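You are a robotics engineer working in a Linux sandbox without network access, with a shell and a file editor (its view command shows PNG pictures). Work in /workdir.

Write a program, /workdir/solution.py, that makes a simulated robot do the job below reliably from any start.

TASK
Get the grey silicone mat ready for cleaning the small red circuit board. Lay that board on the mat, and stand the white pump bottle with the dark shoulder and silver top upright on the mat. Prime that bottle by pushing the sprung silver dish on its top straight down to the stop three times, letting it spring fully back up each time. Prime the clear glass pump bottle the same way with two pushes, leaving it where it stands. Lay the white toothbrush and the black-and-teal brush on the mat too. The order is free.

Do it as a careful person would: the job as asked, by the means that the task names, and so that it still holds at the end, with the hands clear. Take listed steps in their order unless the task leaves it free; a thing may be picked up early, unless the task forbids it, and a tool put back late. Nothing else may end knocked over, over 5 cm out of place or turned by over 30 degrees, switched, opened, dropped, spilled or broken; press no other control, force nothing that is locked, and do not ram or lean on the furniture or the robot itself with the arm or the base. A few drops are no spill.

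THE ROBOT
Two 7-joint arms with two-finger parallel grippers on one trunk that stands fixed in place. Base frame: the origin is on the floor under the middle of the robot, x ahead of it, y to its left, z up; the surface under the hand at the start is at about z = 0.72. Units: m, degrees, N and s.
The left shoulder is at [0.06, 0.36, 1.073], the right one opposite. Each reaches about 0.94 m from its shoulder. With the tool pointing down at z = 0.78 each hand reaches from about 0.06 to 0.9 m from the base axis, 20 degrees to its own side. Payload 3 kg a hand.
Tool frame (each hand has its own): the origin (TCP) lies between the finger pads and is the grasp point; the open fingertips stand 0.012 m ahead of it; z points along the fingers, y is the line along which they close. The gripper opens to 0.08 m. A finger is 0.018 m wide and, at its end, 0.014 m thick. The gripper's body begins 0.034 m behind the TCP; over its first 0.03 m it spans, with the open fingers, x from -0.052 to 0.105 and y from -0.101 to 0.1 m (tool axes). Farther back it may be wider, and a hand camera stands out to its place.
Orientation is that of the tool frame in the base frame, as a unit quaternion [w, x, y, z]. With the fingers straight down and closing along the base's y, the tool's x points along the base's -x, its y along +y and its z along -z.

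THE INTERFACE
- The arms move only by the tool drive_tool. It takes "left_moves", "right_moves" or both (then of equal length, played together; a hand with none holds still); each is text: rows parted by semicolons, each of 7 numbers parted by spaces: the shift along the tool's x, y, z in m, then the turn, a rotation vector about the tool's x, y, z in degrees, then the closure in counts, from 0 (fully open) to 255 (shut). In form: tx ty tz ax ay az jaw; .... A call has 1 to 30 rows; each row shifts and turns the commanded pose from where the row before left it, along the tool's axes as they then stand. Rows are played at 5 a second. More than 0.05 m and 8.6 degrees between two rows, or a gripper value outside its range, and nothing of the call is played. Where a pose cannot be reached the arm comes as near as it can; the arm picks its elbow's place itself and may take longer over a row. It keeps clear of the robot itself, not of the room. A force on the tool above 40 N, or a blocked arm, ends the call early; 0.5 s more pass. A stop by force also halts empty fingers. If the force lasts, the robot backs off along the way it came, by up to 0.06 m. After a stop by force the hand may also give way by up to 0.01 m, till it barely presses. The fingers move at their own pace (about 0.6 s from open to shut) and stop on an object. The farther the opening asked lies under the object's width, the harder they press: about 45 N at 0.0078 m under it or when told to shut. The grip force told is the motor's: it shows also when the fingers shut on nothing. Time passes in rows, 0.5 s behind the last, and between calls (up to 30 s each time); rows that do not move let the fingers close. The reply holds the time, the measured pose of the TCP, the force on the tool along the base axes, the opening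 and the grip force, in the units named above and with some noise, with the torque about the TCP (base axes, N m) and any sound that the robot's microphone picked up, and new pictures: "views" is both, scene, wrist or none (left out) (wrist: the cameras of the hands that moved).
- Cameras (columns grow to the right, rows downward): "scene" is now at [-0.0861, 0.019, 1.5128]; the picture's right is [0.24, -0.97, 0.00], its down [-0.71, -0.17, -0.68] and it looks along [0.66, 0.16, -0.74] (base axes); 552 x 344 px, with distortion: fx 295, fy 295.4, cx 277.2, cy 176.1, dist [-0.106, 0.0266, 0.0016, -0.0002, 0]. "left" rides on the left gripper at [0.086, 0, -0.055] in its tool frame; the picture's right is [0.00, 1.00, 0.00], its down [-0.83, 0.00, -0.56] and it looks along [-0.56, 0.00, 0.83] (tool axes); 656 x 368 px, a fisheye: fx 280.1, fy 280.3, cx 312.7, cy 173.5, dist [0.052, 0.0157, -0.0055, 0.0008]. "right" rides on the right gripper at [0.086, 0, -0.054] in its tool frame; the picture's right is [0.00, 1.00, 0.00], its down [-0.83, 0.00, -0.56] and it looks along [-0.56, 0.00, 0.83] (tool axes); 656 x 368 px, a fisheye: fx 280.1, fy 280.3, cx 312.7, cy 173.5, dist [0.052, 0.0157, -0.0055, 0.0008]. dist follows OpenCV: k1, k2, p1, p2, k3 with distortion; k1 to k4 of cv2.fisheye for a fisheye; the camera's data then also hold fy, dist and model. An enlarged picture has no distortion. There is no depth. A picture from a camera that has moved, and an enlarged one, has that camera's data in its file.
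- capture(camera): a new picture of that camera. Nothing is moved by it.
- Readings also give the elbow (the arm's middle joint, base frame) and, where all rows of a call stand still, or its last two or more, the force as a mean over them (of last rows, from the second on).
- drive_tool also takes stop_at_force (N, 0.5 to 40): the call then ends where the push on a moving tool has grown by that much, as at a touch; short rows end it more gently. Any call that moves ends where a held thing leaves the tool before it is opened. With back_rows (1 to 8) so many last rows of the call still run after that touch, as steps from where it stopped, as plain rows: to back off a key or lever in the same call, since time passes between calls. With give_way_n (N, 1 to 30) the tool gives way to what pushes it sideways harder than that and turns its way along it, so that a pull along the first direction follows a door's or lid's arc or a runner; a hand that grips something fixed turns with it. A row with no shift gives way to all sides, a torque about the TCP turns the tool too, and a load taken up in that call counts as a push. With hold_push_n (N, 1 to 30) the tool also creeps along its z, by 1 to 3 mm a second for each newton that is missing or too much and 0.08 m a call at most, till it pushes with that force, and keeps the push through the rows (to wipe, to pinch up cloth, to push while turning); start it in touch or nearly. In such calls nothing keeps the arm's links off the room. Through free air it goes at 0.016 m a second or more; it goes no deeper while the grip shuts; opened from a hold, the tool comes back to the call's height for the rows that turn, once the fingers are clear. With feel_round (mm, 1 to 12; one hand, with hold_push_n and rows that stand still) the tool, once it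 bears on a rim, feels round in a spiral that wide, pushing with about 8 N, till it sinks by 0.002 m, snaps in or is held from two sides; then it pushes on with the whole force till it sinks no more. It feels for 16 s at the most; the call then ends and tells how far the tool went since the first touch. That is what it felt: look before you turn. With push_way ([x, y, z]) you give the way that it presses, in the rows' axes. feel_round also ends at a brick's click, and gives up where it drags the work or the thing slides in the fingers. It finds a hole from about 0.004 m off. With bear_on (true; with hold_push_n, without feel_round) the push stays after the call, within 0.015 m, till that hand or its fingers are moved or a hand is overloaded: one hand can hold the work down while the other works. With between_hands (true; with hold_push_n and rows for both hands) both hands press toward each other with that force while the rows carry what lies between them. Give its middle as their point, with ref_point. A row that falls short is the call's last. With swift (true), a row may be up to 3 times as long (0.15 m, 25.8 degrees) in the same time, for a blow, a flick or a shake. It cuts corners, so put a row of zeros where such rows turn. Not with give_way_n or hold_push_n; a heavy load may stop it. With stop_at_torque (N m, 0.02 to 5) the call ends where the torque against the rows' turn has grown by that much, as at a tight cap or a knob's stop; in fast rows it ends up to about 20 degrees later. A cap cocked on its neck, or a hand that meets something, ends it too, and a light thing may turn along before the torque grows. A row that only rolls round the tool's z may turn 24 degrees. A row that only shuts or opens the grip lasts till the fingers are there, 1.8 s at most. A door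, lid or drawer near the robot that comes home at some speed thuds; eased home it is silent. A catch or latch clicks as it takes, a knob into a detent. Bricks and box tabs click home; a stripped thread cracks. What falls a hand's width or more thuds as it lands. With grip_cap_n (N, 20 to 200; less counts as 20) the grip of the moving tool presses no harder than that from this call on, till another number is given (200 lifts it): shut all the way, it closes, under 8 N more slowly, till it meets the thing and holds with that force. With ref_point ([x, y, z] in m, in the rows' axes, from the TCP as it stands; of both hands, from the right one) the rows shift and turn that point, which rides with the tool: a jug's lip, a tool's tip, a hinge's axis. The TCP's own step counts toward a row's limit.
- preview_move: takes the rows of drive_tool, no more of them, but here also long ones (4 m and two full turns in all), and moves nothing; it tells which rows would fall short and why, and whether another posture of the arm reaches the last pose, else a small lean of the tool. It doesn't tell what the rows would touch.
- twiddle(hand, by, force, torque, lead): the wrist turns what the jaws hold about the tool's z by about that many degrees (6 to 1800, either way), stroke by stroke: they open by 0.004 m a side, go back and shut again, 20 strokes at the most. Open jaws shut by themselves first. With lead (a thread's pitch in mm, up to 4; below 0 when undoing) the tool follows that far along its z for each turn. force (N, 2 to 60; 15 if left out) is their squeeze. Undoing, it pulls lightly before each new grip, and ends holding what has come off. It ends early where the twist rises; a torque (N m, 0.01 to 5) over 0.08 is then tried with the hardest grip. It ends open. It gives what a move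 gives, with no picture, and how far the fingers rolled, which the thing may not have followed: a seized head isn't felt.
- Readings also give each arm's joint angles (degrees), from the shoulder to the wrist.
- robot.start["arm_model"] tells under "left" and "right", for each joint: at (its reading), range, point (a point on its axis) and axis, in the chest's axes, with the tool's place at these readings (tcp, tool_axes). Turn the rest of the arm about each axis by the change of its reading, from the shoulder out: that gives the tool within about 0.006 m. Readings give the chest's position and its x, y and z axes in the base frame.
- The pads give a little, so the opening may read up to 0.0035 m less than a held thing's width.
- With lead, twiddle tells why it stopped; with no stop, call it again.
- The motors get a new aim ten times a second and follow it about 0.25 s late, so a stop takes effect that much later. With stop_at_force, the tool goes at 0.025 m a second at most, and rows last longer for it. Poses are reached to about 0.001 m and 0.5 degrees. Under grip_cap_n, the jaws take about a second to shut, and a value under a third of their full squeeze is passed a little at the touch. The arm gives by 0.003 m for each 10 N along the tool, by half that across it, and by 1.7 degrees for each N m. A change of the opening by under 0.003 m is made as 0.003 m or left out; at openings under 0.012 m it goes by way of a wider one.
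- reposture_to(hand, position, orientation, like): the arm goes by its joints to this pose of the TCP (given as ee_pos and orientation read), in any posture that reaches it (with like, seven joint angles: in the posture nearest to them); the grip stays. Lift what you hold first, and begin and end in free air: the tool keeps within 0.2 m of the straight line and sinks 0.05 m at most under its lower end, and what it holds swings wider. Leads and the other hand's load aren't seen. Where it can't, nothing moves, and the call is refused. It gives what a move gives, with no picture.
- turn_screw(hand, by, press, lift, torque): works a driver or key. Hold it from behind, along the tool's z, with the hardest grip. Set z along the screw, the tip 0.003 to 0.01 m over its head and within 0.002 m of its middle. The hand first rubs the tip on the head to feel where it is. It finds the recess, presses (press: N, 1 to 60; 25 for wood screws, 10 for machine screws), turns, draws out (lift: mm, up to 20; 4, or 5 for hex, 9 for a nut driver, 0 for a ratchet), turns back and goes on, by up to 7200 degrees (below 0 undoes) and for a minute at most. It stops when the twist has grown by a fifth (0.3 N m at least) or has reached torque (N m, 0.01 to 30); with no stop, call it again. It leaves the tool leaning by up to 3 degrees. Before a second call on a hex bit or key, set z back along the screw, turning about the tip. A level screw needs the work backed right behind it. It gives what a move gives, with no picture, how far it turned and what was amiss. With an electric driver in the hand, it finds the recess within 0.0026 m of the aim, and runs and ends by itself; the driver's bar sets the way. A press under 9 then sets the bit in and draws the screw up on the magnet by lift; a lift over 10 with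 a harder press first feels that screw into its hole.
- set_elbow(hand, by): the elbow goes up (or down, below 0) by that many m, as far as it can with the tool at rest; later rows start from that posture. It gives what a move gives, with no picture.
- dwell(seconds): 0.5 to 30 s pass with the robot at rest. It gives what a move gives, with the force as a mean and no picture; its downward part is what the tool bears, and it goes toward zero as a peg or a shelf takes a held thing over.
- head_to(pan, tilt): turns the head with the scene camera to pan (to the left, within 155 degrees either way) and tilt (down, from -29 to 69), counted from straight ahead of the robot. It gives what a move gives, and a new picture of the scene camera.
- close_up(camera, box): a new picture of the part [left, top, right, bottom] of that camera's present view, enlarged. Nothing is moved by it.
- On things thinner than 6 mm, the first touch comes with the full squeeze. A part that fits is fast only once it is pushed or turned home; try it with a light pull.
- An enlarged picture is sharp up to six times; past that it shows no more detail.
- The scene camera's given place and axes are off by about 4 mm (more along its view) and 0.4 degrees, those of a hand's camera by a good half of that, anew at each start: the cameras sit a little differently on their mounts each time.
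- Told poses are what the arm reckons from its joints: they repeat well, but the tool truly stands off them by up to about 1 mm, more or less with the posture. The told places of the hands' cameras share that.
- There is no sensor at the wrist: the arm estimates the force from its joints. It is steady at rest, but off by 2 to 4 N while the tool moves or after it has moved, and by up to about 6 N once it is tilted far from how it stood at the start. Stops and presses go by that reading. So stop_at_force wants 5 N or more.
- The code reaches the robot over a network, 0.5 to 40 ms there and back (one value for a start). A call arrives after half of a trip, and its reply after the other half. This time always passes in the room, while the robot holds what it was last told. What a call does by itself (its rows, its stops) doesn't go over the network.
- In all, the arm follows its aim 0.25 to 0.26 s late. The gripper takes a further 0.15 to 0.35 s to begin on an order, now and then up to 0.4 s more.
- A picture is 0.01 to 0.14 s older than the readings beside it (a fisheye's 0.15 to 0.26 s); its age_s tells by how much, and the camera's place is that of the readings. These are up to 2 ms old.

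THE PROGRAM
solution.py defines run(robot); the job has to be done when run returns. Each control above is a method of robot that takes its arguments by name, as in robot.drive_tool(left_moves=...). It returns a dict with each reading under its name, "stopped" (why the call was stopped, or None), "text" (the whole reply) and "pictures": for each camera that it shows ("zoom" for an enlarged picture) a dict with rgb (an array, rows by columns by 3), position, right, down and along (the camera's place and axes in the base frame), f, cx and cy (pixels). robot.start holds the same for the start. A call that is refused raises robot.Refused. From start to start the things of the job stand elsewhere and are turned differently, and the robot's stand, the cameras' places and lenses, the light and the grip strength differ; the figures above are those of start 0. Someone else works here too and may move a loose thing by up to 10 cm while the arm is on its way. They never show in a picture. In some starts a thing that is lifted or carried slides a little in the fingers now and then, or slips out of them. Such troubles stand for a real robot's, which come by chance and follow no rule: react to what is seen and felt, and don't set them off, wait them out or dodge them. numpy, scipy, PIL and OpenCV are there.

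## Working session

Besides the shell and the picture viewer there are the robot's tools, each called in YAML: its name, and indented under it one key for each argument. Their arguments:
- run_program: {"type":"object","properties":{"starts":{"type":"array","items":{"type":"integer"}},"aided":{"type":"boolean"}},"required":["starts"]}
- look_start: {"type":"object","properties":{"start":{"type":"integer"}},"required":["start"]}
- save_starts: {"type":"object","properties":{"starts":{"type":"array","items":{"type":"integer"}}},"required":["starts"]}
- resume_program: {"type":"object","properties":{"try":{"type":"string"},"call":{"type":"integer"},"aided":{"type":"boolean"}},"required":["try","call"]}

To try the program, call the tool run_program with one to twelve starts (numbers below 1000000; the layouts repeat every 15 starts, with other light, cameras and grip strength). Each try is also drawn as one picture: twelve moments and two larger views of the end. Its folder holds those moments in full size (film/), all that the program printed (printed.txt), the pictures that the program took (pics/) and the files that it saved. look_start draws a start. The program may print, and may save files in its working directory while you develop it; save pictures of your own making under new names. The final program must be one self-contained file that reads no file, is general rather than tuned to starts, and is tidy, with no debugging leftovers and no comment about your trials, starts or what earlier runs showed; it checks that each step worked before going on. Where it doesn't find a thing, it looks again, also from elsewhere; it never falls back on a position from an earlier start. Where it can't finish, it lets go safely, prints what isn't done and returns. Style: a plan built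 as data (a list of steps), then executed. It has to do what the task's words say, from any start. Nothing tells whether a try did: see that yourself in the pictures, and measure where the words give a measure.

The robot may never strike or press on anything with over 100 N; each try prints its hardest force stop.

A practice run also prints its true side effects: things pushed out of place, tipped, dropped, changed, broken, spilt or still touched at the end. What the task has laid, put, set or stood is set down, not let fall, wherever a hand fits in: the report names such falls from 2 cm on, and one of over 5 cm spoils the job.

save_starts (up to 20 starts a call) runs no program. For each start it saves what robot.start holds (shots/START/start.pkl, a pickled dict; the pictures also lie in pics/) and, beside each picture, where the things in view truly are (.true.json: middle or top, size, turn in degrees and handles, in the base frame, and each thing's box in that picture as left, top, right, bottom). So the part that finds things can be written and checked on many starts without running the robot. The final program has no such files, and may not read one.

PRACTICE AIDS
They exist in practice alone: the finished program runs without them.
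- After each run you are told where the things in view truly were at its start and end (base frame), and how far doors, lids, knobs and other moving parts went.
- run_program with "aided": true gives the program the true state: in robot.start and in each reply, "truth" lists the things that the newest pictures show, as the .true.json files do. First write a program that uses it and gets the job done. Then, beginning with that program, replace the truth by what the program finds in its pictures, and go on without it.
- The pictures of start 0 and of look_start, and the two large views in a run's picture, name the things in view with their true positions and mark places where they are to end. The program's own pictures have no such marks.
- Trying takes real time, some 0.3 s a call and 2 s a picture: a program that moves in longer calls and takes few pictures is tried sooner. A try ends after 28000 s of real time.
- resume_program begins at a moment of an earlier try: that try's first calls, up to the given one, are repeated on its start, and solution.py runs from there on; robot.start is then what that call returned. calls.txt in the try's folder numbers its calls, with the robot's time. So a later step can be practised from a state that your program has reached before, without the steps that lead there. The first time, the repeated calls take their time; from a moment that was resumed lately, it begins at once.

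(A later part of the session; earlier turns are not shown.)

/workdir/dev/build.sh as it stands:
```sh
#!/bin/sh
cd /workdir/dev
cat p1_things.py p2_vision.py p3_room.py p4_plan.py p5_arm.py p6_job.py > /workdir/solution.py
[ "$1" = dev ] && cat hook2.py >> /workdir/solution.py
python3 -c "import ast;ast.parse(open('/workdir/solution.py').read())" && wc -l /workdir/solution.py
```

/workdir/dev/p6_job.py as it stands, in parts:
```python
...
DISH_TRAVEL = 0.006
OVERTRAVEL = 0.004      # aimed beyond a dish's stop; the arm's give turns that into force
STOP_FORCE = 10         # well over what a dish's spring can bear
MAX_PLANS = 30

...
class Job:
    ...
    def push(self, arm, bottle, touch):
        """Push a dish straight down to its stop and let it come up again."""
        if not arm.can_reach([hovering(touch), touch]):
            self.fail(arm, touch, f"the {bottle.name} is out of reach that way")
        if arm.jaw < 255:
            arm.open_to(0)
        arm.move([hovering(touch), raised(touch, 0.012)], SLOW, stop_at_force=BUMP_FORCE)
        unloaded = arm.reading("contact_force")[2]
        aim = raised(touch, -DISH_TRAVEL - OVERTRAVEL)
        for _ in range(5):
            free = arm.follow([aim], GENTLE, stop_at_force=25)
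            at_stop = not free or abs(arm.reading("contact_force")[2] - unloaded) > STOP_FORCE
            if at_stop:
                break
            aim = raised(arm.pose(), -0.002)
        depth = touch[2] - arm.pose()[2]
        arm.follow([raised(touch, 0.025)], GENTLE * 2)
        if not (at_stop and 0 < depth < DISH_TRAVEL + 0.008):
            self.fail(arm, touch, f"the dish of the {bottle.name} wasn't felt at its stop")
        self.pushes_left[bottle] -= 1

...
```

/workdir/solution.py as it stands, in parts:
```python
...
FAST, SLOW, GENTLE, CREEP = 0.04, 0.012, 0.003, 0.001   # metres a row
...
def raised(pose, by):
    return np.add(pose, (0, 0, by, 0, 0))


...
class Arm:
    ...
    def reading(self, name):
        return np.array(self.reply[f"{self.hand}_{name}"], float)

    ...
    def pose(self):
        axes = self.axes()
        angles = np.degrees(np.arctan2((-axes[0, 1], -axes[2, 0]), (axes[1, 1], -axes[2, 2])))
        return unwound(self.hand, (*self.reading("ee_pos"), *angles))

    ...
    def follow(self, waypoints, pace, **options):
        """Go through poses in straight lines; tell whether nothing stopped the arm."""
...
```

```bash
cd /workdir; cp dev/solution_clean.py.txt solution.py; for d in runs/025_start*; do echo == $d; grep -E "anew|PREVIEW|STOPPED|SOUND|REFUSED|REPOSTURE|PUSH|ready|Not done" $d/log.txt | sed 's/  */ /g' | cut -c1-200; done
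```

```text
== runs/025_start302
[16] PUSH glass True depth 5.6 Fz 7.1 [0.006]
[18] PUSH glass True depth 5.6 Fz 10.5 [0.006]
[27] PUSH glass True depth 5.8 Fz 8.9 [0.006]
[29] PUSH glass True depth 5.9 Fz 11.9 [0.006]
[71] REPOSTURE left [0.535 0.023 1.151] -> [0.5354, 0.0232, 1.1506] [36.1, 7.4, -2.2, 96.3, 4.1, 81.9, 33.4] None 185.7
[107] STOPPED stopped in row 16 (left hand): the held thing left the tool; the commanded pose is now the measured one [0.5764, -0.1445, 0.7778] 0.0592
[110] Planning anew: the red circuit board has slipped out of the fingers.
[152] PUSH white True depth 5.3 Fz 10.7 [0.006]
[154] PUSH white True depth 5.1 Fz 16.9 [0.006]
[163] PUSH white True depth 5.1 Fz 12.8 [0.006]
[172] PUSH white True depth 5.2 Fz 14.1 [0.006]
[185] The mat is ready.
== runs/025_start306
[16] PUSH glass True depth 6.3 Fz 7.6 [0.006]
[18] PUSH glass True depth 6.4 Fz 9.9 [0.006]
[20] PUSH glass True depth 6.5 Fz 12.1 [0.006]
[22] PUSH glass True depth 6.5 Fz 15.3 [0.006]
[31] PUSH glass True depth 6.3 Fz 10.7 [0.006]
[33] PUSH glass True depth 6.3 Fz 13.1 [0.006]
[128] PUSH white True depth 5.5 Fz 10.4 [0.006]
[130] PUSH white True depth 5.5 Fz 12.3 [0.006]
[132] PUSH white True depth 5.4 Fz 16.8 [0.006]
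[141] PUSH white True depth 5.7 Fz 9.7 [0.006]
[143] PUSH white True depth 5.3 Fz 12.9 [0.006]
[152] PUSH white True depth 5.1 Fz 9.8 [0.006]
[154] PUSH white True depth 5.2 Fz 12.5 [0.006]
[156] PUSH white True depth 5.3 Fz 15.6 [0.006]
[165] The mat is ready.
== runs/025_start324
[15] PUSH glass True depth 6.0 Fz 8.6 [0.006]
[17] PUSH glass True depth 6.1 Fz 13.2 [0.006]
[26] PUSH glass True depth 6.2 Fz 9.5 [0.006]
[28] PUSH glass True depth 6.4 Fz 15.1 [0.006]
[93] REPOSTURE left [ 0.385 -0.126 1.151] -> [0.3855, -0.1259, 1.1509] [47.4, 7.1, 7.5, 97.0, 4.7, 80.5, 54.1] None 234.3
[97] Planning anew: there is no room for the white pump bottle at its goal.
[132] PUSH white True depth 5.6 Fz 10.6 [0.006]
[134] PUSH white True depth 5.8 Fz 14.9 [0.006]
[143] PUSH white True depth 5.7 Fz 15.6 [0.006]
[152] PUSH white True depth 5.7 Fz 11.6 [0.006]
[160] The mat is ready.
== runs/025_start77
[16] PUSH glass True depth 5.9 Fz 6.6 [0.006]
[18] PUSH glass True depth 6.0 Fz 8.3 [0.006]
[20] PUSH glass True depth 6.0 Fz 11.6 [0.006]
[29] PUSH glass True depth 5.8 Fz 9.7 [0.006]
[31] PUSH glass True depth 5.8 Fz 12.1 [0.006]
[96] REPOSTURE left [0.532 0.026 1.151] -> [0.5317, 0.0267, 1.1516] [30.0, 6.9, 4.3, 96.8, 3.3, 82.5, 33.3] None 244.7
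[130] PUSH white True depth 5.1 Fz 12.9 [0.006]
[139] PUSH white True depth 5.1 Fz 13.6 [0.006]
[148] PUSH white True depth 5.4 Fz 12.7 [0.006]
[156] The mat is ready.
```

```bash
cd /workdir/dev; python3 - <<'E'
def sub(f,old,new):
    s=open(f).read(); assert s.count(old)==1,(f,old); open(f,'w').write(s.replace(old,new))
sub('p6_job.py','''OVERTRAVEL = 0.004      # aimed beyond a dish's stop; the arm's give turns that into force
STOP_FORCE = 10         # well over what a dish's spring can bear
''','''OVERTRAVEL = 0.005      # aimed beyond a dish's stop; the arm's give turns that into force
STOP_FORCE = 8          # well over what a dish's spring can bear
MAX_DEPTH = 0.014       # fingers that sink deeper have missed the dish
''')
sub('p6_job.py','''        for _ in range(5):
            free = arm.follow([aim], GENTLE, stop_at_force=25)
            at_stop = not free or abs(arm.reading("contact_force")[2] - unloaded) > STOP_FORCE
            if at_stop:
                break
            aim = raised(arm.pose(), -0.002)
        depth = touch[2] - arm.pose()[2]
        arm.follow([raised(touch, 0.025)], GENTLE * 2)
        if not (at_stop and 0 < depth < DISH_TRAVEL + 0.008):
''','''        for _ in range(6):
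            free = arm.follow([aim], GENTLE, stop_at_force=25)
            depth = touch[2] - arm.pose()[2]
            at_stop = not free or abs(arm.reading("contact_force")[2] - unloaded) > STOP_FORCE
            if at_stop or depth > MAX_DEPTH:
                break
            aim = raised(arm.pose(), -0.003)
        arm.follow([raised(touch, 0.03)], GENTLE * 2)
        if not (at_stop and 0 < depth < MAX_DEPTH):
''')
E
./build.sh; awk 'length>100' ../solution.py; cp ../solution.py solution_clean.py.txt; diff solution_run021.py.txt ../solution.py; grep -c "development\|_Spy\|open(" ../solution.py
```

```text
1250 /workdir/solution.py
12a13
> from contextlib import suppress
873a875
> MAX_WIND_UP = 70                                        # of the first joint against the third
957a960,969
>     def unwind(self):
>         """High in free air, undo the turn that the shoulder's joints build up on their ways."""
>         angles = self.reading("joint angles")
>         if abs(angles[0] - angles[2]) > MAX_WIND_UP:
>             with suppress(self.robot.Refused):
>                 self.reply = self.robot.reposture_to(
>                     hand=self.hand, position=self.reading("ee_pos").tolist(),
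>                     orientation=self.reading("orientation").tolist(),
>                     like=list(self.robot.start[f"{self.hand}_joint angles"]))
> 
990,992c1002,1005
< OVERTRAVELS = (0.007, 0.01)     # aimed beyond a dish's stop; the arm's give turns that into force
< STOP_FORCE = 6                  # well over what a dish's spring can bear
< MAX_PLANS = 20
---
> OVERTRAVEL = 0.005      # aimed beyond a dish's stop; the arm's give turns that into force
> STOP_FORCE = 8          # well over what a dish's spring can bear
> MAX_DEPTH = 0.014       # fingers that sink deeper have missed the dish
> MAX_PLANS = 30
1034c1047,1049
<             self.arms[self.active].travel(PARKING[self.active], self.relief())
---
>             arm = self.arms[self.active]
>             arm.travel(PARKING[arm.hand], self.relief())
>             arm.unwind()
1058,1060c1073,1076
<         return self.send(hand, pose).look(
<             [region(np.array([*from_frame(mat, -0.01, y), mat[2]]), (0.19, 0.13), 0.13)
<              for y in (0.25, 0.5, 0.75)])
---
>         arm = self.send(hand, pose)
>         arm.unwind()
>         middles = [np.array([*from_frame(mat, -0.01, y), mat[2]]) for y in (0.25, 0.5, 0.75)]
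>         return arm.look([region(middle, (0.19, 0.13), 0.13) for middle in middles])
1118,1119c1134,1137
<         for overtravel in OVERTRAVELS:
<             free = arm.follow([raised(touch, -DISH_TRAVEL - overtravel)], GENTLE, stop_at_force=25)
---
>         aim = raised(touch, -DISH_TRAVEL - OVERTRAVEL)
>         for _ in range(6):
>             free = arm.follow([aim], GENTLE, stop_at_force=25)
>             depth = touch[2] - arm.pose()[2]
1121c1139
<             if at_stop:
---
>             if at_stop or depth > MAX_DEPTH:
1123,1125c1141,1143
<         depth = touch[2] - arm.pose()[2]
<         arm.follow([raised(touch, 0.025)], GENTLE * 2)
<         if not (at_stop and 0 < depth < DISH_TRAVEL + 0.008):
---
>             aim = raised(arm.pose(), -0.003)
>         arm.follow([raised(touch, 0.03)], GENTLE * 2)
>         if not (at_stop and 0 < depth < MAX_DEPTH):
0
```

run_program:
  starts: [405,406,407,408,409,410,411,412,413,414,415,416]

```text
start 405: the program ran to its end; ended at 341 s after 143 calls; force stops 0; side effects: none; picture: runs/026_start405/film.png
truly, at the start (base frame, m): charger board middle [0.622, 0.072, 0.728], turned 85.0 degrees; silicone work mat middle [0.701, -0.376, 0.722], turned -90.0 degrees; alcohol pump bottle middle [0.749, 0.141, 0.766], turned -47.0 degrees; pump bottle dish middle [0.749, 0.141, 0.835], slid to -0.0 (shut 0.0, open 0.006); glass dispenser dish middle [0.835, -0.135, 0.841], slid to -0.0 (shut 0.0, open 0.006); cleaning toothbrush middle [0.552, 0.415, 0.727], turned 76.0 degrees; detail brush middle [0.738, 0.293, 0.727], turned 128.0 degrees; focus knob middle [0.688, -0.461, 0.993], turned to -0.3 degrees (shut -180.0, open 180.0); microscope head arm middle [0.723, -0.436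, 0.951], turned to -0.0 degrees (shut -35.0, open 35.0); ring light lead middle [0.641, -0.444, 0.902]; video microscope middle [0.571, -0.484, 1.011], slid to -0.0 (shut -0.02, open 0.02); zoom ring middle [0.563, -0.479, 0.943], turned to 0.0 degrees (shut 0.0, open 120.0); microscope boom link middle [0.826, -0.387, 0.95], turned to -0.0 degrees (shut -18.0, open 4.0); head lock knob middle [0.75, -0.467, 0.994], turned to 0.0 degrees (shut 0.0, open 180.0); video cable middle [0.662, -0.482, 1.161]; pump bottle pump cap middle [0.749, 0.141, 0.811], turned -47.0 degrees
truly, at the end (base frame, m): charger board middle [0.642, -0.174, 0.731], turned 44.0 degrees; silicone work mat middle [0.701, -0.376, 0.722], turned -90.0 degrees; alcohol pump bottle middle [0.579, -0.135, 0.77], turned -48.0 degrees; pump bottle dish middle [0.579, -0.135, 0.838], slid to -0.0 (shut 0.0, open 0.006); glass dispenser dish middle [0.835, -0.134, 0.841], slid to -0.0 (shut 0.0, open 0.006); cleaning toothbrush middle [0.611, -0.076, 0.73], turned -1.0 degrees; detail brush middle [0.531, -0.193, 0.73], turned 89.0 degrees; video cable middle [0.662, -0.482, 1.161]; camera power lead middle [0.61, -0.527, 1.089]; video microscope middle [0.571, -0.484, 1.011], slid to -0.0 (shut -0.02, open 0.02)
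truly, parts that move: pump bottle dish slides from 0 (shut) to 6 (open) mm: -0 at the start, -0 to 6 on the way, -0 at the end; glass dispenser dish slides from 0 (shut) to 6 (open) mm: -0 at the start, -0 to 6 on the way, -0 at the end; focus knob turns from -180 (shut) to 180 (open) degrees: -0.3 at the start, -0.3 to -0.3 on the way, -0.3 at the end; microscope head arm turns from -35 (shut) to 35 (open) degrees: -0 at the start, -0 to -0 on the way, -0 at the end; video microscope slides from -20 (shut) to 20 (open) mm: -0 at the start, -0 to -0 on the way, -0 at the end; zoom ring turns from 0 (shut) to 120 (open) degrees: 0 at the start, 0 to 0 on the way, 0 at the end; microscope boom link turns from -18 (shut) to 4 (open) degrees: -0 at the start, -0 to -0 on the way, -0 at the end; head lock knob turns from 0 (shut) to 180 (open) degrees: 0 at the start, 0 to 0 on the way, 0 at the end
Now: push the dish of the glass pump bottle 2 time(s) with the right hand.
Now: put the red circuit board at (0.64, -0.18) with the right hand.
Now: put the black-and-teal brush at (0.53, -0.19) with the left hand.
Now: put the white toothbrush at (0.61, -0.08) with the left hand.
Now: put the white pump bottle at (0.58, -0.14) with the left hand.
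Now: push the dish of the white pump bottle 3 time(s) with the right hand.
The mat is ready.

start 406: the program ran to its end; ended at 340 s after 143 calls; force stops 0; side effects: none; picture: runs/026_start406/film.png
truly, at the start (base frame, m): charger board middle [0.559, 0.011, 0.728], turned -8.0 degrees; silicone work mat middle [0.651, -0.426, 0.722], turned -90.0 degrees; alcohol pump bottle middle [0.748, 0.104, 0.766], turned -127.0 degrees; pump bottle dish middle [0.748, 0.104, 0.835], slid to -0.0 (shut 0.0, open 0.006); glass dispenser dish middle [0.785, -0.185, 0.841], slid to -0.0 (shut 0.0, open 0.006); cleaning toothbrush middle [0.638, 0.123, 0.727], turned 85.0 degrees; detail brush middle [0.629, 0.284, 0.727], turned 147.0 degrees; video microscope middle [0.521, -0.534, 1.011], slid to -0.0 (shut -0.02, open 0.02); focus knob middle [0.638, -0.511, 0.993], turned to -0.3 degrees (shut -180.0, open 180.0); microscope head arm middle [0.673, -0.486, 0.951], turned to -0.0 degrees (shut -35.0, open 35.0); ring light lead middle [0.59, -0.494, 0.902]; video cable middle [0.611, -0.532, 1.161]; zoom ring middle [0.513, -0.529, 0.943], turned to 0.0 degrees (shut 0.0, open 120.0); head lock knob middle [0.7, -0.517, 0.994], turned to 0.0 degrees (shut 0.0, open 180.0); microscope boom link middle [0.775, -0.437, 0.95], turned to -0.0 degrees (shut -18.0, open 4.0); camera power lead middle [0.559, -0.577, 1.089]
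truly, at the end (base frame, m): charger board middle [0.621, -0.176, 0.731], turned 0.0 degrees; silicone work mat middle [0.651, -0.426, 0.722], turned -90.0 degrees; alcohol pump bottle middle [0.533, -0.227, 0.77], turned -126.0 degrees; pump bottle dish middle [0.533, -0.227, 0.838], slid to -0.0 (shut 0.0, open 0.006); glass dispenser dish middle [0.785, -0.185, 0.841], slid to -0.0 (shut 0.0, open 0.006); cleaning toothbrush middle [0.58, -0.108, 0.73], turned 180.0 degrees; detail brush middle [0.481, -0.247, 0.73], turned 90.0 degrees; video cable middle [0.611, -0.532, 1.161]; camera power lead middle [0.559, -0.577, 1.089]; video microscope middle [0.521, -0.534, 1.011], slid to -0.0 (shut -0.02, open 0.02); zoom ring middle [0.513, -0.529, 0.943], turned to 0.0 degrees (shut 0.0, open 120.0)
truly, parts that move: pump bottle dish slides from 0 (shut) to 6 (open) mm: -0 at the start, -0 to 6 on the way, -0 at the end; glass dispenser dish slides from 0 (shut) to 6 (open) mm: -0 at the start, -0 to 6 on the way, -0 at the end; video microscope slides from -20 (shut) to 20 (open) mm: -0 at the start, -0 to -0 on the way, -0 at the end; focus knob turns from -180 (shut) to 180 (open) degrees: -0.3 at the start, -0.3 to -0.3 on the way, -0.3 at the end; microscope head arm turns from -35 (shut) to 35 (open) degrees: -0 at the start, -0 to -0 on the way, -0 at the end; zoom ring turns from 0 (shut) to 120 (open) degrees: 0 at the start, 0 to 0 on the way, 0 at the end; head lock knob turns from 0 (shut) to 180 (open) degrees: 0 at the start, 0 to 0 on the way, 0 at the end; microscope boom link turns from -18 (shut) to 4 (open) degrees: -0 at the start, -0 to -0 on the way, -0 at the end
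Now: push the dish of the glass pump bottle 2 time(s) with the right hand.
Now: put the red circuit board at (0.62, -0.18) with the right hand.
Now: put the black-and-teal brush at (0.48, -0.25) with the left hand.
Now: put the white pump bottle at (0.53, -0.23) with the left hand.
Now: put the white toothbrush at (0.58, -0.11) with the left hand.
Now: push the dish of the white pump bottle 3 time(s) with the right hand.
The mat is ready.

start 407: the program ran to its end; ended at 344 s after 144 calls; force stops 0; side effects: none; picture: runs/026_start407/film.png
truly, at the start (base frame, m): charger board middle [0.471, -0.075, 0.728], turned 166.0 degrees; silicone work mat middle [0.601, -0.476, 0.722], turned -90.0 degrees; alcohol pump bottle middle [0.709, 0.028, 0.766], turned 16.0 degrees; pump bottle dish middle [0.709, 0.028, 0.835], slid to -0.0 (shut 0.0, open 0.006); glass dispenser dish middle [0.735, -0.235, 0.841], slid to -0.0 (shut 0.0, open 0.006); cleaning toothbrush middle [0.434, 0.219, 0.727], turned 107.0 degrees; detail brush middle [0.556, 0.067, 0.727], turned -143.0 degrees; focus knob middle [0.588, -0.561, 0.993], turned to -0.3 degrees (shut -180.0, open 180.0); video microscope middle [0.471, -0.584, 1.011], slid to -0.0 (shut -0.02, open 0.02); microscope head arm middle [0.623, -0.536, 0.951], turned to -0.0 degrees (shut -35.0, open 35.0); ring light lead middle [0.541, -0.544, 0.902]; zoom ring middle [0.463, -0.579, 0.943], turned to 0.0 degrees (shut 0.0, open 120.0); video cable middle [0.562, -0.582, 1.161]; camera power lead middle [0.51, -0.627, 1.089]; microscope boom link middle [0.726, -0.487, 0.95], turned to -0.0 degrees (shut -18.0, open 4.0); air hose middle [0.902, 0.199, 0.986]
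truly, at the end (base frame, m): charger board middle [0.57, -0.18, 0.731], turned 166.0 degrees; silicone work mat middle [0.601, -0.476, 0.722], turned -90.0 degrees; alcohol pump bottle middle [0.49, -0.228, 0.77], turned 17.0 degrees; pump bottle dish middle [0.49, -0.228, 0.838], slid to -0.0 (shut 0.0, open 0.006); glass dispenser dish middle [0.735, -0.234, 0.841], slid to -0.0 (shut 0.0, open 0.006); cleaning toothbrush middle [0.431, -0.254, 0.73], turned 90.0 degrees; detail brush middle [0.562, -0.259, 0.73], turned -150.0 degrees; video cable middle [0.562, -0.582, 1.161]; camera power lead middle [0.51, -0.627, 1.089]; video microscope middle [0.471, -0.584, 1.011], slid to -0.0 (shut -0.02, open 0.02); focus knob middle [0.588, -0.561, 0.993], turned to -0.3 degrees (shut -180.0, open 180.0); zoom ring middle [0.463, -0.579, 0.943], turned to 0.0 degrees (shut 0.0, open 120.0)
truly, parts that move: pump bottle dish slides from 0 (shut) to 6 (open) mm: -0 at the start, -0 to 6 on the way, -0 at the end; glass dispenser dish slides from 0 (shut) to 6 (open) mm: -0 at the start, -0 to 6 on the way, -0 at the end; focus knob turns from -180 (shut) to 180 (open) degrees: -0.3 at the start, -0.3 to -0.3 on the way, -0.3 at the end; video microscope slides from -20 (shut) to 20 (open) mm: -0 at the start, -0 to -0 on the way, -0 at the end; microscope head arm turns from -35 (shut) to 35 (open) degrees: -0 at the start, -0 to -0 on the way, -0 at the end; zoom ring turns from 0 (shut) to 120 (open) degrees: 0 at the start, 0 to 0 on the way, 0 at the end; microscope boom link turns from -18 (shut) to 4 (open) degrees: -0 at the start, -0 to -0 on the way, -0 at the end; voltage knob turns from 0 (shut) to 270 (open) degrees: 0 at the start, 0 to 0 on the way,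 0 at the end
Now: push the dish of the glass pump bottle 2 time(s) with the right hand.
Now: put the black-and-teal brush at (0.56, -0.26) with the right hand.
Now: put the white toothbrush at (0.43, -0.26) with the left hand.
Now: put the white pump bottle at (0.49, -0.23) with the left hand.
Now: put the red circuit board at (0.57, -0.18) with the left hand.
Now: push the dish of the white pump bottle 3 time(s) with the right hand.
The mat is ready.

start 408: the program ran to its end; ended at 347 s after 145 calls; force stops 0; side effects: none; picture: runs/026_start408/film.png
truly, at the start (base frame, m): charger board middle [0.375, 0.025, 0.728], turned -34.0 degrees; silicone work mat middle [0.551, -0.526, 0.722], turned -90.0 degrees; alcohol pump bottle middle [0.624, 0.049, 0.766], turned 179.0 degrees; pump bottle dish middle [0.624, 0.049, 0.835], slid to -0.0 (shut 0.0, open 0.006); glass dispenser dish middle [0.685, -0.285, 0.841], slid to -0.0 (shut 0.0, open 0.006); cleaning toothbrush middle [0.457, 0.292, 0.727], turned 73.0 degrees; detail brush middle [0.587, 0.154, 0.727], turned -21.0 degrees; video cable middle [0.512, -0.632, 1.161]; focus knob middle [0.538, -0.611, 0.993], turned to -0.3 degrees (shut -180.0, open 180.0); microscope boom middle [0.761, -0.372, 0.92], turned to 0.0 degrees (shut -4.0, open 18.0); pump bottle pump cap middle [0.624, 0.049, 0.811], turned 179.0 degrees; microscope head arm middle [0.573, -0.586, 0.951], turned to -0.0 degrees (shut -35.0, open 35.0); microscope boom link middle [0.676, -0.537, 0.95], turned to -0.0 degrees (shut -18.0, open 4.0); air hose middle [0.852, 0.149, 0.986]; head lock knob middle [0.6, -0.617, 0.994], turned to 0.0 degrees (shut 0.0, open 180.0); glass dispenser pump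 cap middle [0.685, -0.285, 0.817], turned -110.0 degrees
truly, at the end (base frame, m): charger board middle [0.472, -0.251, 0.731], turned -45.0 degrees; silicone work mat middle [0.551, -0.526, 0.722], turned -90.0 degrees; alcohol pump bottle middle [0.479, -0.363, 0.77], turned 149.0 degrees; pump bottle dish middle [0.479, -0.363, 0.838], slid to -0.0 (shut 0.0, open 0.006); glass dispenser dish middle [0.685, -0.285, 0.841], slid to -0.0 (shut 0.0, open 0.006); cleaning toothbrush middle [0.385, -0.291, 0.73], turned 89.0 degrees; detail brush middle [0.542, -0.213, 0.73], turned -16.0 degrees; video cable middle [0.512, -0.632, 1.161]; camera power lead middle [0.46, -0.677, 1.089]; video microscope middle [0.421, -0.634, 1.011], slid to -0.0 (shut -0.02, open 0.02); focus knob middle [0.538, -0.611, 0.993], turned to -0.3 degrees (shut -180.0, open 180.0)
truly, parts that move: pump bottle dish slides from 0 (shut) to 6 (open) mm: -0 at the start, -0 to 6 on the way, -0 at the end; glass dispenser dish slides from 0 (shut) to 6 (open) mm: -0 at the start, -0 to 6 on the way, -0 at the end; focus knob turns from -180 (shut) to 180 (open) degrees: -0.3 at the start, -0.3 to -0.3 on the way, -0.3 at the end; microscope boom turns from -4 (shut) to 18 (open) degrees: 0 at the start, 0 to 0 on the way, 0 at the end; microscope head arm turns from -35 (shut) to 35 (open) degrees: -0 at the start, -0 to -0 on the way, -0 at the end; microscope boom link turns from -18 (shut) to 4 (open) degrees: -0 at the start, -0 to -0 on the way, -0 at the end; head lock knob turns from 0 (shut) to 180 (open) degrees: 0 at the start, 0 to 0 on the way, 0 at the end; video microscope slides from -20 (shut) to 20 (open) mm: -0 at the start, -0 to -0 on the way, -0 at the end
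Now: push the dish of the glass pump bottle 2 time(s) with the right hand.
Now: put the red circuit board at (0.47, -0.25) with the left hand.
Now: put the white toothbrush at (0.38, -0.29) with the left hand.
Now: put the white pump bottle at (0.48, -0.36) with the right hand.
Now: put the black-and-teal brush at (0.54, -0.21) with the left hand.
Now: push the dish of the white pump bottle 3 time(s) with the right hand.
The mat is ready.

start 409: the program ran to its end; ended at 402 s after 168 calls; force stops 0; side effects: none; picture: runs/026_start409/film.png
truly, at the start (base frame, m): charger board middle [0.579, 0.048, 0.728], turned -173.0 degrees; silicone work mat middle [0.701, -0.476, 0.722], turned -90.0 degrees; alcohol pump bottle middle [0.79, 0.086, 0.766], turned -80.0 degrees; pump bottle dish middle [0.79, 0.086, 0.835], slid to -0.0 (shut 0.0, open 0.006); glass dispenser dish middle [0.835, -0.235, 0.841], slid to -0.0 (shut 0.0, open 0.006); cleaning toothbrush middle [0.562, 0.208, 0.727], turned -100.0 degrees; detail brush middle [0.666, 0.275, 0.727], turned 20.0 degrees; video microscope middle [0.571, -0.584, 1.011], slid to -0.0 (shut -0.02, open 0.02); video cable middle [0.662, -0.582, 1.161]; zoom ring middle [0.563, -0.579, 0.943], turned to 0.0 degrees (shut 0.0, open 120.0); focus knob middle [0.688, -0.561, 0.993], turned to -0.3 degrees (shut -180.0, open 180.0); ring light lead middle [0.641, -0.544, 0.902]; microscope head arm middle [0.723, -0.536, 0.951], turned to -0.0 degrees (shut -35.0, open 35.0); camera power lead middle [0.61, -0.627, 1.089]; pump bottle pump cap middle [0.79, 0.086, 0.811], turned -80.0 degrees; head lock knob middle [0.75, -0.567, 0.994], turned to 0.0 degrees (shut 0.0, open 180.0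)
truly, at the end (base frame, m): charger board middle [0.633, -0.264, 0.731], turned 179.0 degrees; silicone work mat middle [0.701, -0.476, 0.722], turned -90.0 degrees; alcohol pump bottle middle [0.691, -0.171, 0.77], turned -96.0 degrees; pump bottle dish middle [0.691, -0.171, 0.838], slid to -0.0 (shut 0.0, open 0.006); glass dispenser dish middle [0.835, -0.235, 0.841], slid to -0.0 (shut 0.0, open 0.006); cleaning toothbrush middle [0.532, -0.286, 0.73], turned -91.0 degrees; detail brush middle [0.588, -0.163, 0.73], turned -1.0 degrees; video cable middle [0.662, -0.582, 1.161]; camera power lead middle [0.61, -0.627, 1.089]; video microscope middle [0.571, -0.584, 1.011], slid to -0.0 (shut -0.02, open 0.02)
truly, parts that move: pump bottle dish slides from 0 (shut) to 6 (open) mm: -0 at the start, -0 to 6 on the way, -0 at the end; glass dispenser dish slides from 0 (shut) to 6 (open) mm: -0 at the start, -0 to 6 on the way, -0 at the end; video microscope slides from -20 (shut) to 20 (open) mm: -0 at the start, -0 to -0 on the way, -0 at the end; zoom ring turns from 0 (shut) to 120 (open) degrees: 0 at the start, 0 to 0 on the way, 0 at the end; focus knob turns from -180 (shut) to 180 (open) degrees: -0.3 at the start, -0.3 to -0.3 on the way, -0.3 at the end; microscope head arm turns from -35 (shut) to 35 (open) degrees: -0 at the start, -0 to -0 on the way, -0 at the end; head lock knob turns from 0 (shut) to 180 (open) degrees: 0 at the start, 0 to 0 on the way, 0 at the end; microscope boom turns from -4 (shut) to 18 (open) degrees: 0 at the start, 0 to 0 on the way, 0 at the end
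Now: push the dish of the glass pump bottle 2 time(s) with the right hand.
Now: put the red circuit board at (0.64, -0.26) with the right hand.
Now: put the black-and-teal brush at (0.59, -0.16) with the left hand.
Now: put the white toothbrush at (0.53, -0.37) with the right hand.
Planning anew: the fingers didn't close on the white toothbrush.
Now: put the white toothbrush at (0.53, -0.29) with the left hand.
Now: put the white pump bottle at (0.58, -0.22) with the left hand.
Planning anew: there is no room for the white pump bottle at its goal.
Now: put the white pump bottle at (0.69, -0.17) with the left hand.
Now: push the dish of the white pump bottle 3 time(s) with the right hand.
The mat is ready.

start 410: the program ran to its end; ended at 372 s after 153 calls; force stops 0; side effects: none; picture: runs/026_start410/film.png
truly, at the start (base frame, m): charger board middle [0.514, -0.08, 0.728], turned 95.0 degrees; silicone work mat middle [0.601, -0.476, 0.722], turned -90.0 degrees; alcohol pump bottle middle [0.696, 0.111, 0.766], turned -81.0 degrees; pump bottle dish middle [0.696, 0.111, 0.835], slid to -0.0 (shut 0.0, open 0.006); glass dispenser dish middle [0.735, -0.235, 0.841], slid to -0.0 (shut 0.0, open 0.006); cleaning toothbrush middle [0.413, 0.254, 0.727], turned -105.0 degrees; detail brush middle [0.554, 0.263, 0.727], turned 151.0 degrees; microscope boom link middle [0.725, -0.487, 0.95], turned to -0.0 degrees (shut -18.0, open 4.0); microscope head arm middle [0.623, -0.536, 0.951], turned to -0.0 degrees (shut -35.0, open 35.0); focus knob middle [0.588, -0.561, 0.993], turned to -0.3 degrees (shut -180.0, open 180.0); head lock knob middle [0.65, -0.567, 0.994], turned to 0.0 degrees (shut 0.0, open 180.0); microscope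 boom middle [0.811, -0.322, 0.92], turned to 0.0 degrees (shut -4.0, open 18.0); video cable middle [0.561, -0.582, 1.161]; ring light lead middle [0.54, -0.544, 0.902]; video microscope middle [0.471, -0.584, 1.011], slid to -0.0 (shut -0.02, open 0.02); pump bottle pump cap middle [0.696, 0.111, 0.811], turned -81.0 degrees
truly, at the end (base frame, m): charger board middle [0.602, -0.19, 0.731], turned 44.0 degrees; silicone work mat middle [0.601, -0.476, 0.722], turned -90.0 degrees; alcohol pump bottle middle [0.52, -0.295, 0.77], turned -82.0 degrees; pump bottle dish middle [0.52, -0.295, 0.838], slid to -0.0 (shut 0.0, open 0.006); glass dispenser dish middle [0.735, -0.235, 0.841], slid to -0.0 (shut 0.0, open 0.006); cleaning toothbrush middle [0.43, -0.295, 0.73], turned -90.0 degrees; detail brush middle [0.518, -0.223, 0.73], turned 150.0 degrees; video cable middle [0.561, -0.582, 1.161]; camera power lead middle [0.509, -0.627, 1.089]; video microscope middle [0.471, -0.584, 1.011], slid to -0.0 (shut -0.02, open 0.02); focus knob middle [0.588, -0.561, 0.993], turned to -0.3 degrees (shut -180.0, open 180.0)
truly, parts that move: pump bottle dish slides from 0 (shut) to 6 (open) mm: -0 at the start, -0 to 6 on the way, -0 at the end; glass dispenser dish slides from 0 (shut) to 6 (open) mm: -0 at the start, -0 to 6 on the way, -0 at the end; microscope boom link turns from -18 (shut) to 4 (open) degrees: -0 at the start, -0 to -0 on the way, -0 at the end; microscope head arm turns from -35 (shut) to 35 (open) degrees: -0 at the start, -0 to -0 on the way, -0 at the end; focus knob turns from -180 (shut) to 180 (open) degrees: -0.3 at the start, -0.3 to -0.3 on the way, -0.3 at the end; head lock knob turns from 0 (shut) to 180 (open) degrees: 0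 at the start, 0 to 0 on the way, 0 at the end; microscope boom turns from -4 (shut) to 18 (open) degrees: 0 at the start, 0 to 0 on the way, 0 at the end; video microscope slides from -20 (shut) to 20 (open) mm: -0 at the start, -0 to -0 on the way, -0 at the end
Now: push the dish of the glass pump bottle 2 time(s) with the right hand.
Now: put the black-and-teal brush at (0.52, -0.23) with the left hand.
Now: put the white toothbrush at (0.43, -0.29) with the right hand.
Now: put the white pump bottle at (0.52, -0.30) with the right hand.
Now: put the red circuit board at (0.61, -0.20) with the right hand.
Planning anew: there is no room for the fingers beside the red circuit board.
Now: put the red circuit board at (0.60, -0.19) with the left hand.
Now: push the dish of the white pump bottle 3 time(s) with the right hand.
The mat is ready.

start 411: the program ran to its end; ended at 352 s after 147 calls; force stops 0; side effects: none; picture: runs/026_start411/film.png
truly, at the start (base frame, m): charger board middle [0.581, 0.22, 0.728], turned 95.0 degrees; silicone work mat middle [0.751, -0.326, 0.722], turned -90.0 degrees; alcohol pump bottle middle [0.821, 0.272, 0.766], turned 0.0 degrees; pump bottle dish middle [0.821, 0.272, 0.835], slid to -0.0 (shut 0.0, open 0.006); glass dispenser dish middle [0.885, -0.085, 0.841], slid to -0.0 (shut 0.0, open 0.006); cleaning toothbrush middle [0.781, 0.397, 0.727], turned -10.0 degrees; detail brush middle [0.732, 0.192, 0.727], turned 99.0 degrees; video microscope middle [0.621, -0.434, 1.011], slid to -0.0 (shut -0.02, open 0.02); zoom ring middle [0.613, -0.429, 0.943], turned to 0.0 degrees (shut 0.0, open 120.0); ring light lead middle [0.691, -0.394, 0.902]; focus knob middle [0.738, -0.411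, 0.993], turned to -0.3 degrees (shut -180.0, open 180.0); pump bottle pump cap middle [0.821, 0.272, 0.811], turned 0.0 degrees; microscope head arm middle [0.773, -0.386, 0.951], turned to -0.0 degrees (shut -35.0, open 35.0); video cable middle [0.711, -0.432, 1.161]; camera power lead middle [0.659, -0.477, 1.089]; head lock knob middle [0.8, -0.417, 0.994], turned to 0.0 degrees (shut 0.0, open 180.0)
truly, at the end (base frame, m): charger board middle [0.66, -0.065, 0.731], turned 120.0 degrees; silicone work mat middle [0.751, -0.326, 0.722], turned -90.0 degrees; alcohol pump bottle middle [0.74, -0.036, 0.77], turned 0.0 degrees; pump bottle dish middle [0.74, -0.036, 0.838], slid to -0.0 (shut 0.0, open 0.006); glass dispenser dish middle [0.885, -0.085, 0.841], slid to -0.0 (shut 0.0, open 0.006); cleaning toothbrush middle [0.62, -0.083, 0.73], turned -60.0 degrees; detail brush middle [0.581, -0.174, 0.73], turned 90.0 degrees; video cable middle [0.711, -0.432, 1.161]; camera power lead middle [0.659, -0.477, 1.089]; video microscope middle [0.621, -0.434, 1.011], slid to -0.0 (shut -0.02, open 0.02)
truly, parts that move: pump bottle dish slides from 0 (shut) to 6 (open) mm: -0 at the start, -0 to 6 on the way, -0 at the end; glass dispenser dish slides from 0 (shut) to 6 (open) mm: -0 at the start, -0 to 6 on the way, -0 at the end; video microscope slides from -20 (shut) to 20 (open) mm: -0 at the start, -0 to -0 on the way, -0 at the end; zoom ring turns from 0 (shut) to 120 (open) degrees: 0 at the start, 0 to 0 on the way, 0 at the end; focus knob turns from -180 (shut) to 180 (open) degrees: -0.3 at the start, -0.3 to -0.3 on the way, -0.3 at the end; microscope head arm turns from -35 (shut) to 35 (open) degrees: -0 at the start, -0 to -0 on the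 way, -0 at the end; head lock knob turns from 0 (shut) to 180 (open) degrees: 0 at the start, 0 to 0 on the way, 0 at the end; microscope boom turns from -4 (shut) to 18 (open) degrees: 0 at the start, 0 to 0 on the way, 0 at the end
Now: push the dish of the glass pump bottle 2 time(s) with the right hand.
Now: put the black-and-teal brush at (0.58, -0.18) with the left hand.
Now: put the red circuit board at (0.66, -0.07) with the left hand.
Now: put the white pump bottle at (0.74, -0.04) with the left hand.
Now: put the white toothbrush at (0.62, -0.09) with the left hand.
Now: push the dish of the white pump bottle 3 time(s) with the right hand.
The mat is ready.

start 412: the program ran to its end; ended at 335 s after 148 calls; force stops 0; side effects: none; picture: runs/026_start412/film.png
truly, at the start (base frame, m): charger board middle [0.495, -0.003, 0.728], turned 48.0 degrees; silicone work mat middle [0.651, -0.426, 0.722], turned -90.0 degrees; alcohol pump bottle middle [0.739, 0.148, 0.766], turned 147.0 degrees; pump bottle dish middle [0.739, 0.148, 0.835], slid to -0.0 (shut 0.0, open 0.006); glass dispenser dish middle [0.785, -0.185, 0.841], slid to -0.0 (shut 0.0, open 0.006); cleaning toothbrush middle [0.664, 0.321, 0.727], turned -176.0 degrees; detail brush middle [0.478, 0.262, 0.727], turned -58.0 degrees; focus knob middle [0.638, -0.511, 0.993], turned to -0.3 degrees (shut -180.0, open 180.0); video microscope middle [0.521, -0.534, 1.011], slid to -0.0 (shut -0.02, open 0.02); microscope head arm middle [0.673, -0.486, 0.951], turned to -0.0 degrees (shut -35.0, open 35.0); ring light lead middle [0.591, -0.494, 0.902]; zoom ring middle [0.513, -0.529, 0.943], turned to 0.0 degrees (shut 0.0, open 120.0); video cable middle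 [0.612, -0.532, 1.161]; head lock knob middle [0.7, -0.517, 0.994], turned to 0.0 degrees (shut 0.0, open 180.0); microscope boom link middle [0.776, -0.437, 0.95], turned to -0.0 degrees (shut -18.0, open 4.0); camera power lead middle [0.56, -0.577, 1.089]
truly, at the end (base frame, m): charger board middle [0.599, -0.221, 0.731], turned 45.0 degrees; silicone work mat middle [0.651, -0.426, 0.722], turned -90.0 degrees; alcohol pump bottle middle [0.542, -0.167, 0.77], turned 146.0 degrees; pump bottle dish middle [0.542, -0.167, 0.838], slid to -0.0 (shut 0.0, open 0.006); glass dispenser dish middle [0.785, -0.185, 0.841], slid to -0.0 (shut 0.0, open 0.006); cleaning toothbrush middle [0.561, -0.112, 0.73], turned 179.0 degrees; detail brush middle [0.488, -0.227, 0.73], turned -91.0 degrees; video cable middle [0.612, -0.532, 1.161]; camera power lead middle [0.56, -0.577, 1.089]; video microscope middle [0.521, -0.534, 1.011], slid to -0.0 (shut -0.02, open 0.02)
truly, parts that move: pump bottle dish slides from 0 (shut) to 6 (open) mm: -0 at the start, -0 to 6 on the way, -0 at the end; glass dispenser dish slides from 0 (shut) to 6 (open) mm: -0 at the start, -0 to 6 on the way, -0 at the end; focus knob turns from -180 (shut) to 180 (open) degrees: -0.3 at the start, -0.3 to -0.3 on the way, -0.3 at the end; video microscope slides from -20 (shut) to 20 (open) mm: -0 at the start, -0 to -0 on the way, -0 at the end; microscope head arm turns from -35 (shut) to 35 (open) degrees: -0 at the start, -0 to -0 on the way, -0 at the end; zoom ring turns from 0 (shut) to 120 (open) degrees: 0 at the start, 0 to 0 on the way, 0 at the end; head lock knob turns from 0 (shut) to 180 (open) degrees: 0 at the start, 0 to 0 on the way, 0 at the end; microscope boom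 link turns from -18 (shut) to 4 (open) degrees: -0 at the start, -0 to -0 on the way, -0 at the end
Now: push the dish of the glass pump bottle 2 time(s) with the right hand.
Now: put the red circuit board at (0.60, -0.22) with the right hand.
Now: put the black-and-teal brush at (0.49, -0.23) with the left hand.
Now: put the white toothbrush at (0.57, -0.11) with the left hand.
Now: put the white pump bottle at (0.54, -0.18) with the left hand.
Planning anew: there is no room for the white pump bottle at its goal.
Now: put the white pump bottle at (0.55, -0.17) with the left hand.
Now: push the dish of the white pump bottle 3 time(s) with the left hand.
The mat is ready.

start 413: the program ran to its end; ended at 343 s after 144 calls; force stops 0; side effects: none; picture: runs/026_start413/film.png
truly, at the start (base frame, m): charger board middle [0.638, 0.106, 0.728], turned 80.0 degrees; silicone work mat middle [0.651, -0.426, 0.722], turned -90.0 degrees; alcohol pump bottle middle [0.74, 0.099, 0.766], turned -92.0 degrees; pump bottle dish middle [0.74, 0.099, 0.835], slid to -0.0 (shut 0.0, open 0.006); glass dispenser dish middle [0.785, -0.185, 0.841], slid to -0.0 (shut 0.0, open 0.006); cleaning toothbrush middle [0.617, 0.043, 0.727], turned -179.0 degrees; detail brush middle [0.579, 0.403, 0.727], turned 165.0 degrees; video microscope middle [0.521, -0.534, 1.011], slid to -0.0 (shut -0.02, open 0.02); focus knob middle [0.638, -0.511, 0.993], turned to -0.3 degrees (shut -180.0, open 180.0); ring light lead middle [0.59, -0.494, 0.902]; microscope head arm middle [0.673, -0.486, 0.951], turned to -0.0 degrees (shut -35.0, open 35.0); zoom ring middle [0.513, -0.529, 0.943], turned to 0.0 degrees (shut 0.0, open 120.0); video cable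 middle [0.611, -0.532, 1.161]; head lock knob middle [0.7, -0.517, 0.994], turned to 0.0 degrees (shut 0.0, open 180.0); microscope boom link middle [0.775, -0.437, 0.95], turned to -0.0 degrees (shut -18.0, open 4.0); camera power lead middle [0.559, -0.577, 1.089]
truly, at the end (base frame, m): charger board middle [0.6, -0.232, 0.731], turned 13.0 degrees; silicone work mat middle [0.651, -0.426, 0.722], turned -90.0 degrees; alcohol pump bottle middle [0.501, -0.182, 0.77], turned -92.0 degrees; pump bottle dish middle [0.501, -0.182, 0.838], slid to -0.0 (shut 0.0, open 0.006); glass dispenser dish middle [0.785, -0.185, 0.841], slid to -0.0 (shut 0.0, open 0.006); cleaning toothbrush middle [0.59, -0.103, 0.73], turned 179.0 degrees; detail brush middle [0.59, -0.153, 0.73], turned 164.0 degrees; video cable middle [0.611, -0.532, 1.161]; camera power lead middle [0.559, -0.577, 1.089]; video microscope middle [0.521, -0.534, 1.011], slid to -0.0 (shut -0.02, open 0.02); zoom ring middle [0.513, -0.529, 0.943], turned to 0.0 degrees (shut 0.0, open 120.0)
truly, parts that move: pump bottle dish slides from 0 (shut) to 6 (open) mm: -0 at the start, -0 to 6 on the way, -0 at the end; glass dispenser dish slides from 0 (shut) to 6 (open) mm: -0 at the start, -0 to 6 on the way, -0 at the end; video microscope slides from -20 (shut) to 20 (open) mm: -0 at the start, -0 to -0 on the way, -0 at the end; focus knob turns from -180 (shut) to 180 (open) degrees: -0.3 at the start, -0.3 to -0.3 on the way, -0.3 at the end; microscope head arm turns from -35 (shut) to 35 (open) degrees: -0 at the start, -0 to -0 on the way, -0 at the end; zoom ring turns from 0 (shut) to 120 (open) degrees: 0 at the start, 0 to 0 on the way, 0 at the end; head lock knob turns from 0 (shut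) to 180 (open) degrees: 0 at the start, 0 to 0 on the way, 0 at the end; microscope boom link turns from -18 (shut) to 4 (open) degrees: -0 at the start, -0 to -0 on the way, -0 at the end
Now: push the dish of the glass pump bottle 2 time(s) with the right hand.
Now: put the black-and-teal brush at (0.59, -0.15) with the left hand.
Now: put the white pump bottle at (0.50, -0.18) with the left hand.
Now: put the red circuit board at (0.60, -0.23) with the right hand.
Now: put the white toothbrush at (0.59, -0.10) with the right hand.
Now: push the dish of the white pump bottle 3 time(s) with the right hand.
The mat is ready.

start 414: the program ran to its end; ended at 335 s after 146 calls; force stops 0; side effects: none; picture: runs/026_start414/film.png
truly, at the start (base frame, m): charger board middle [0.381, 0.03, 0.728], turned 87.0 degrees; silicone work mat middle [0.451, -0.626, 0.722], turned -90.0 degrees; alcohol pump bottle middle [0.564, -0.124, 0.766], turned -164.0 degrees; pump bottle dish middle [0.564, -0.124, 0.835], slid to -0.0 (shut 0.0, open 0.006); glass dispenser dish middle [0.585, -0.385, 0.841], slid to -0.0 (shut 0.0, open 0.006); cleaning toothbrush middle [0.477, 0.039, 0.727], turned -64.0 degrees; detail brush middle [0.275, -0.042, 0.727], turned -80.0 degrees; air hose middle [0.752, 0.049, 0.986]; video cable middle [0.412, -0.732, 1.161]; focus knob middle [0.438, -0.711, 0.993], turned to -0.3 degrees (shut -180.0, open 180.0); microscope head arm middle [0.473, -0.686, 0.951], turned to -0.0 degrees (shut -35.0, open 35.0); head lock knob middle [0.5, -0.717, 0.994], turned to 0.0 degrees (shut 0.0, open 180.0); microscope boom link middle [0.576, -0.637, 0.95], turned to -0.0 degrees (shut -18.0, open 4.0); video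 microscope middle [0.321, -0.734, 1.011], slid to -0.0 (shut -0.02, open 0.02); camera power lead middle [0.36, -0.777, 1.089]; pump bottle pump cap middle [0.564, -0.124, 0.811], turned -164.0 degrees
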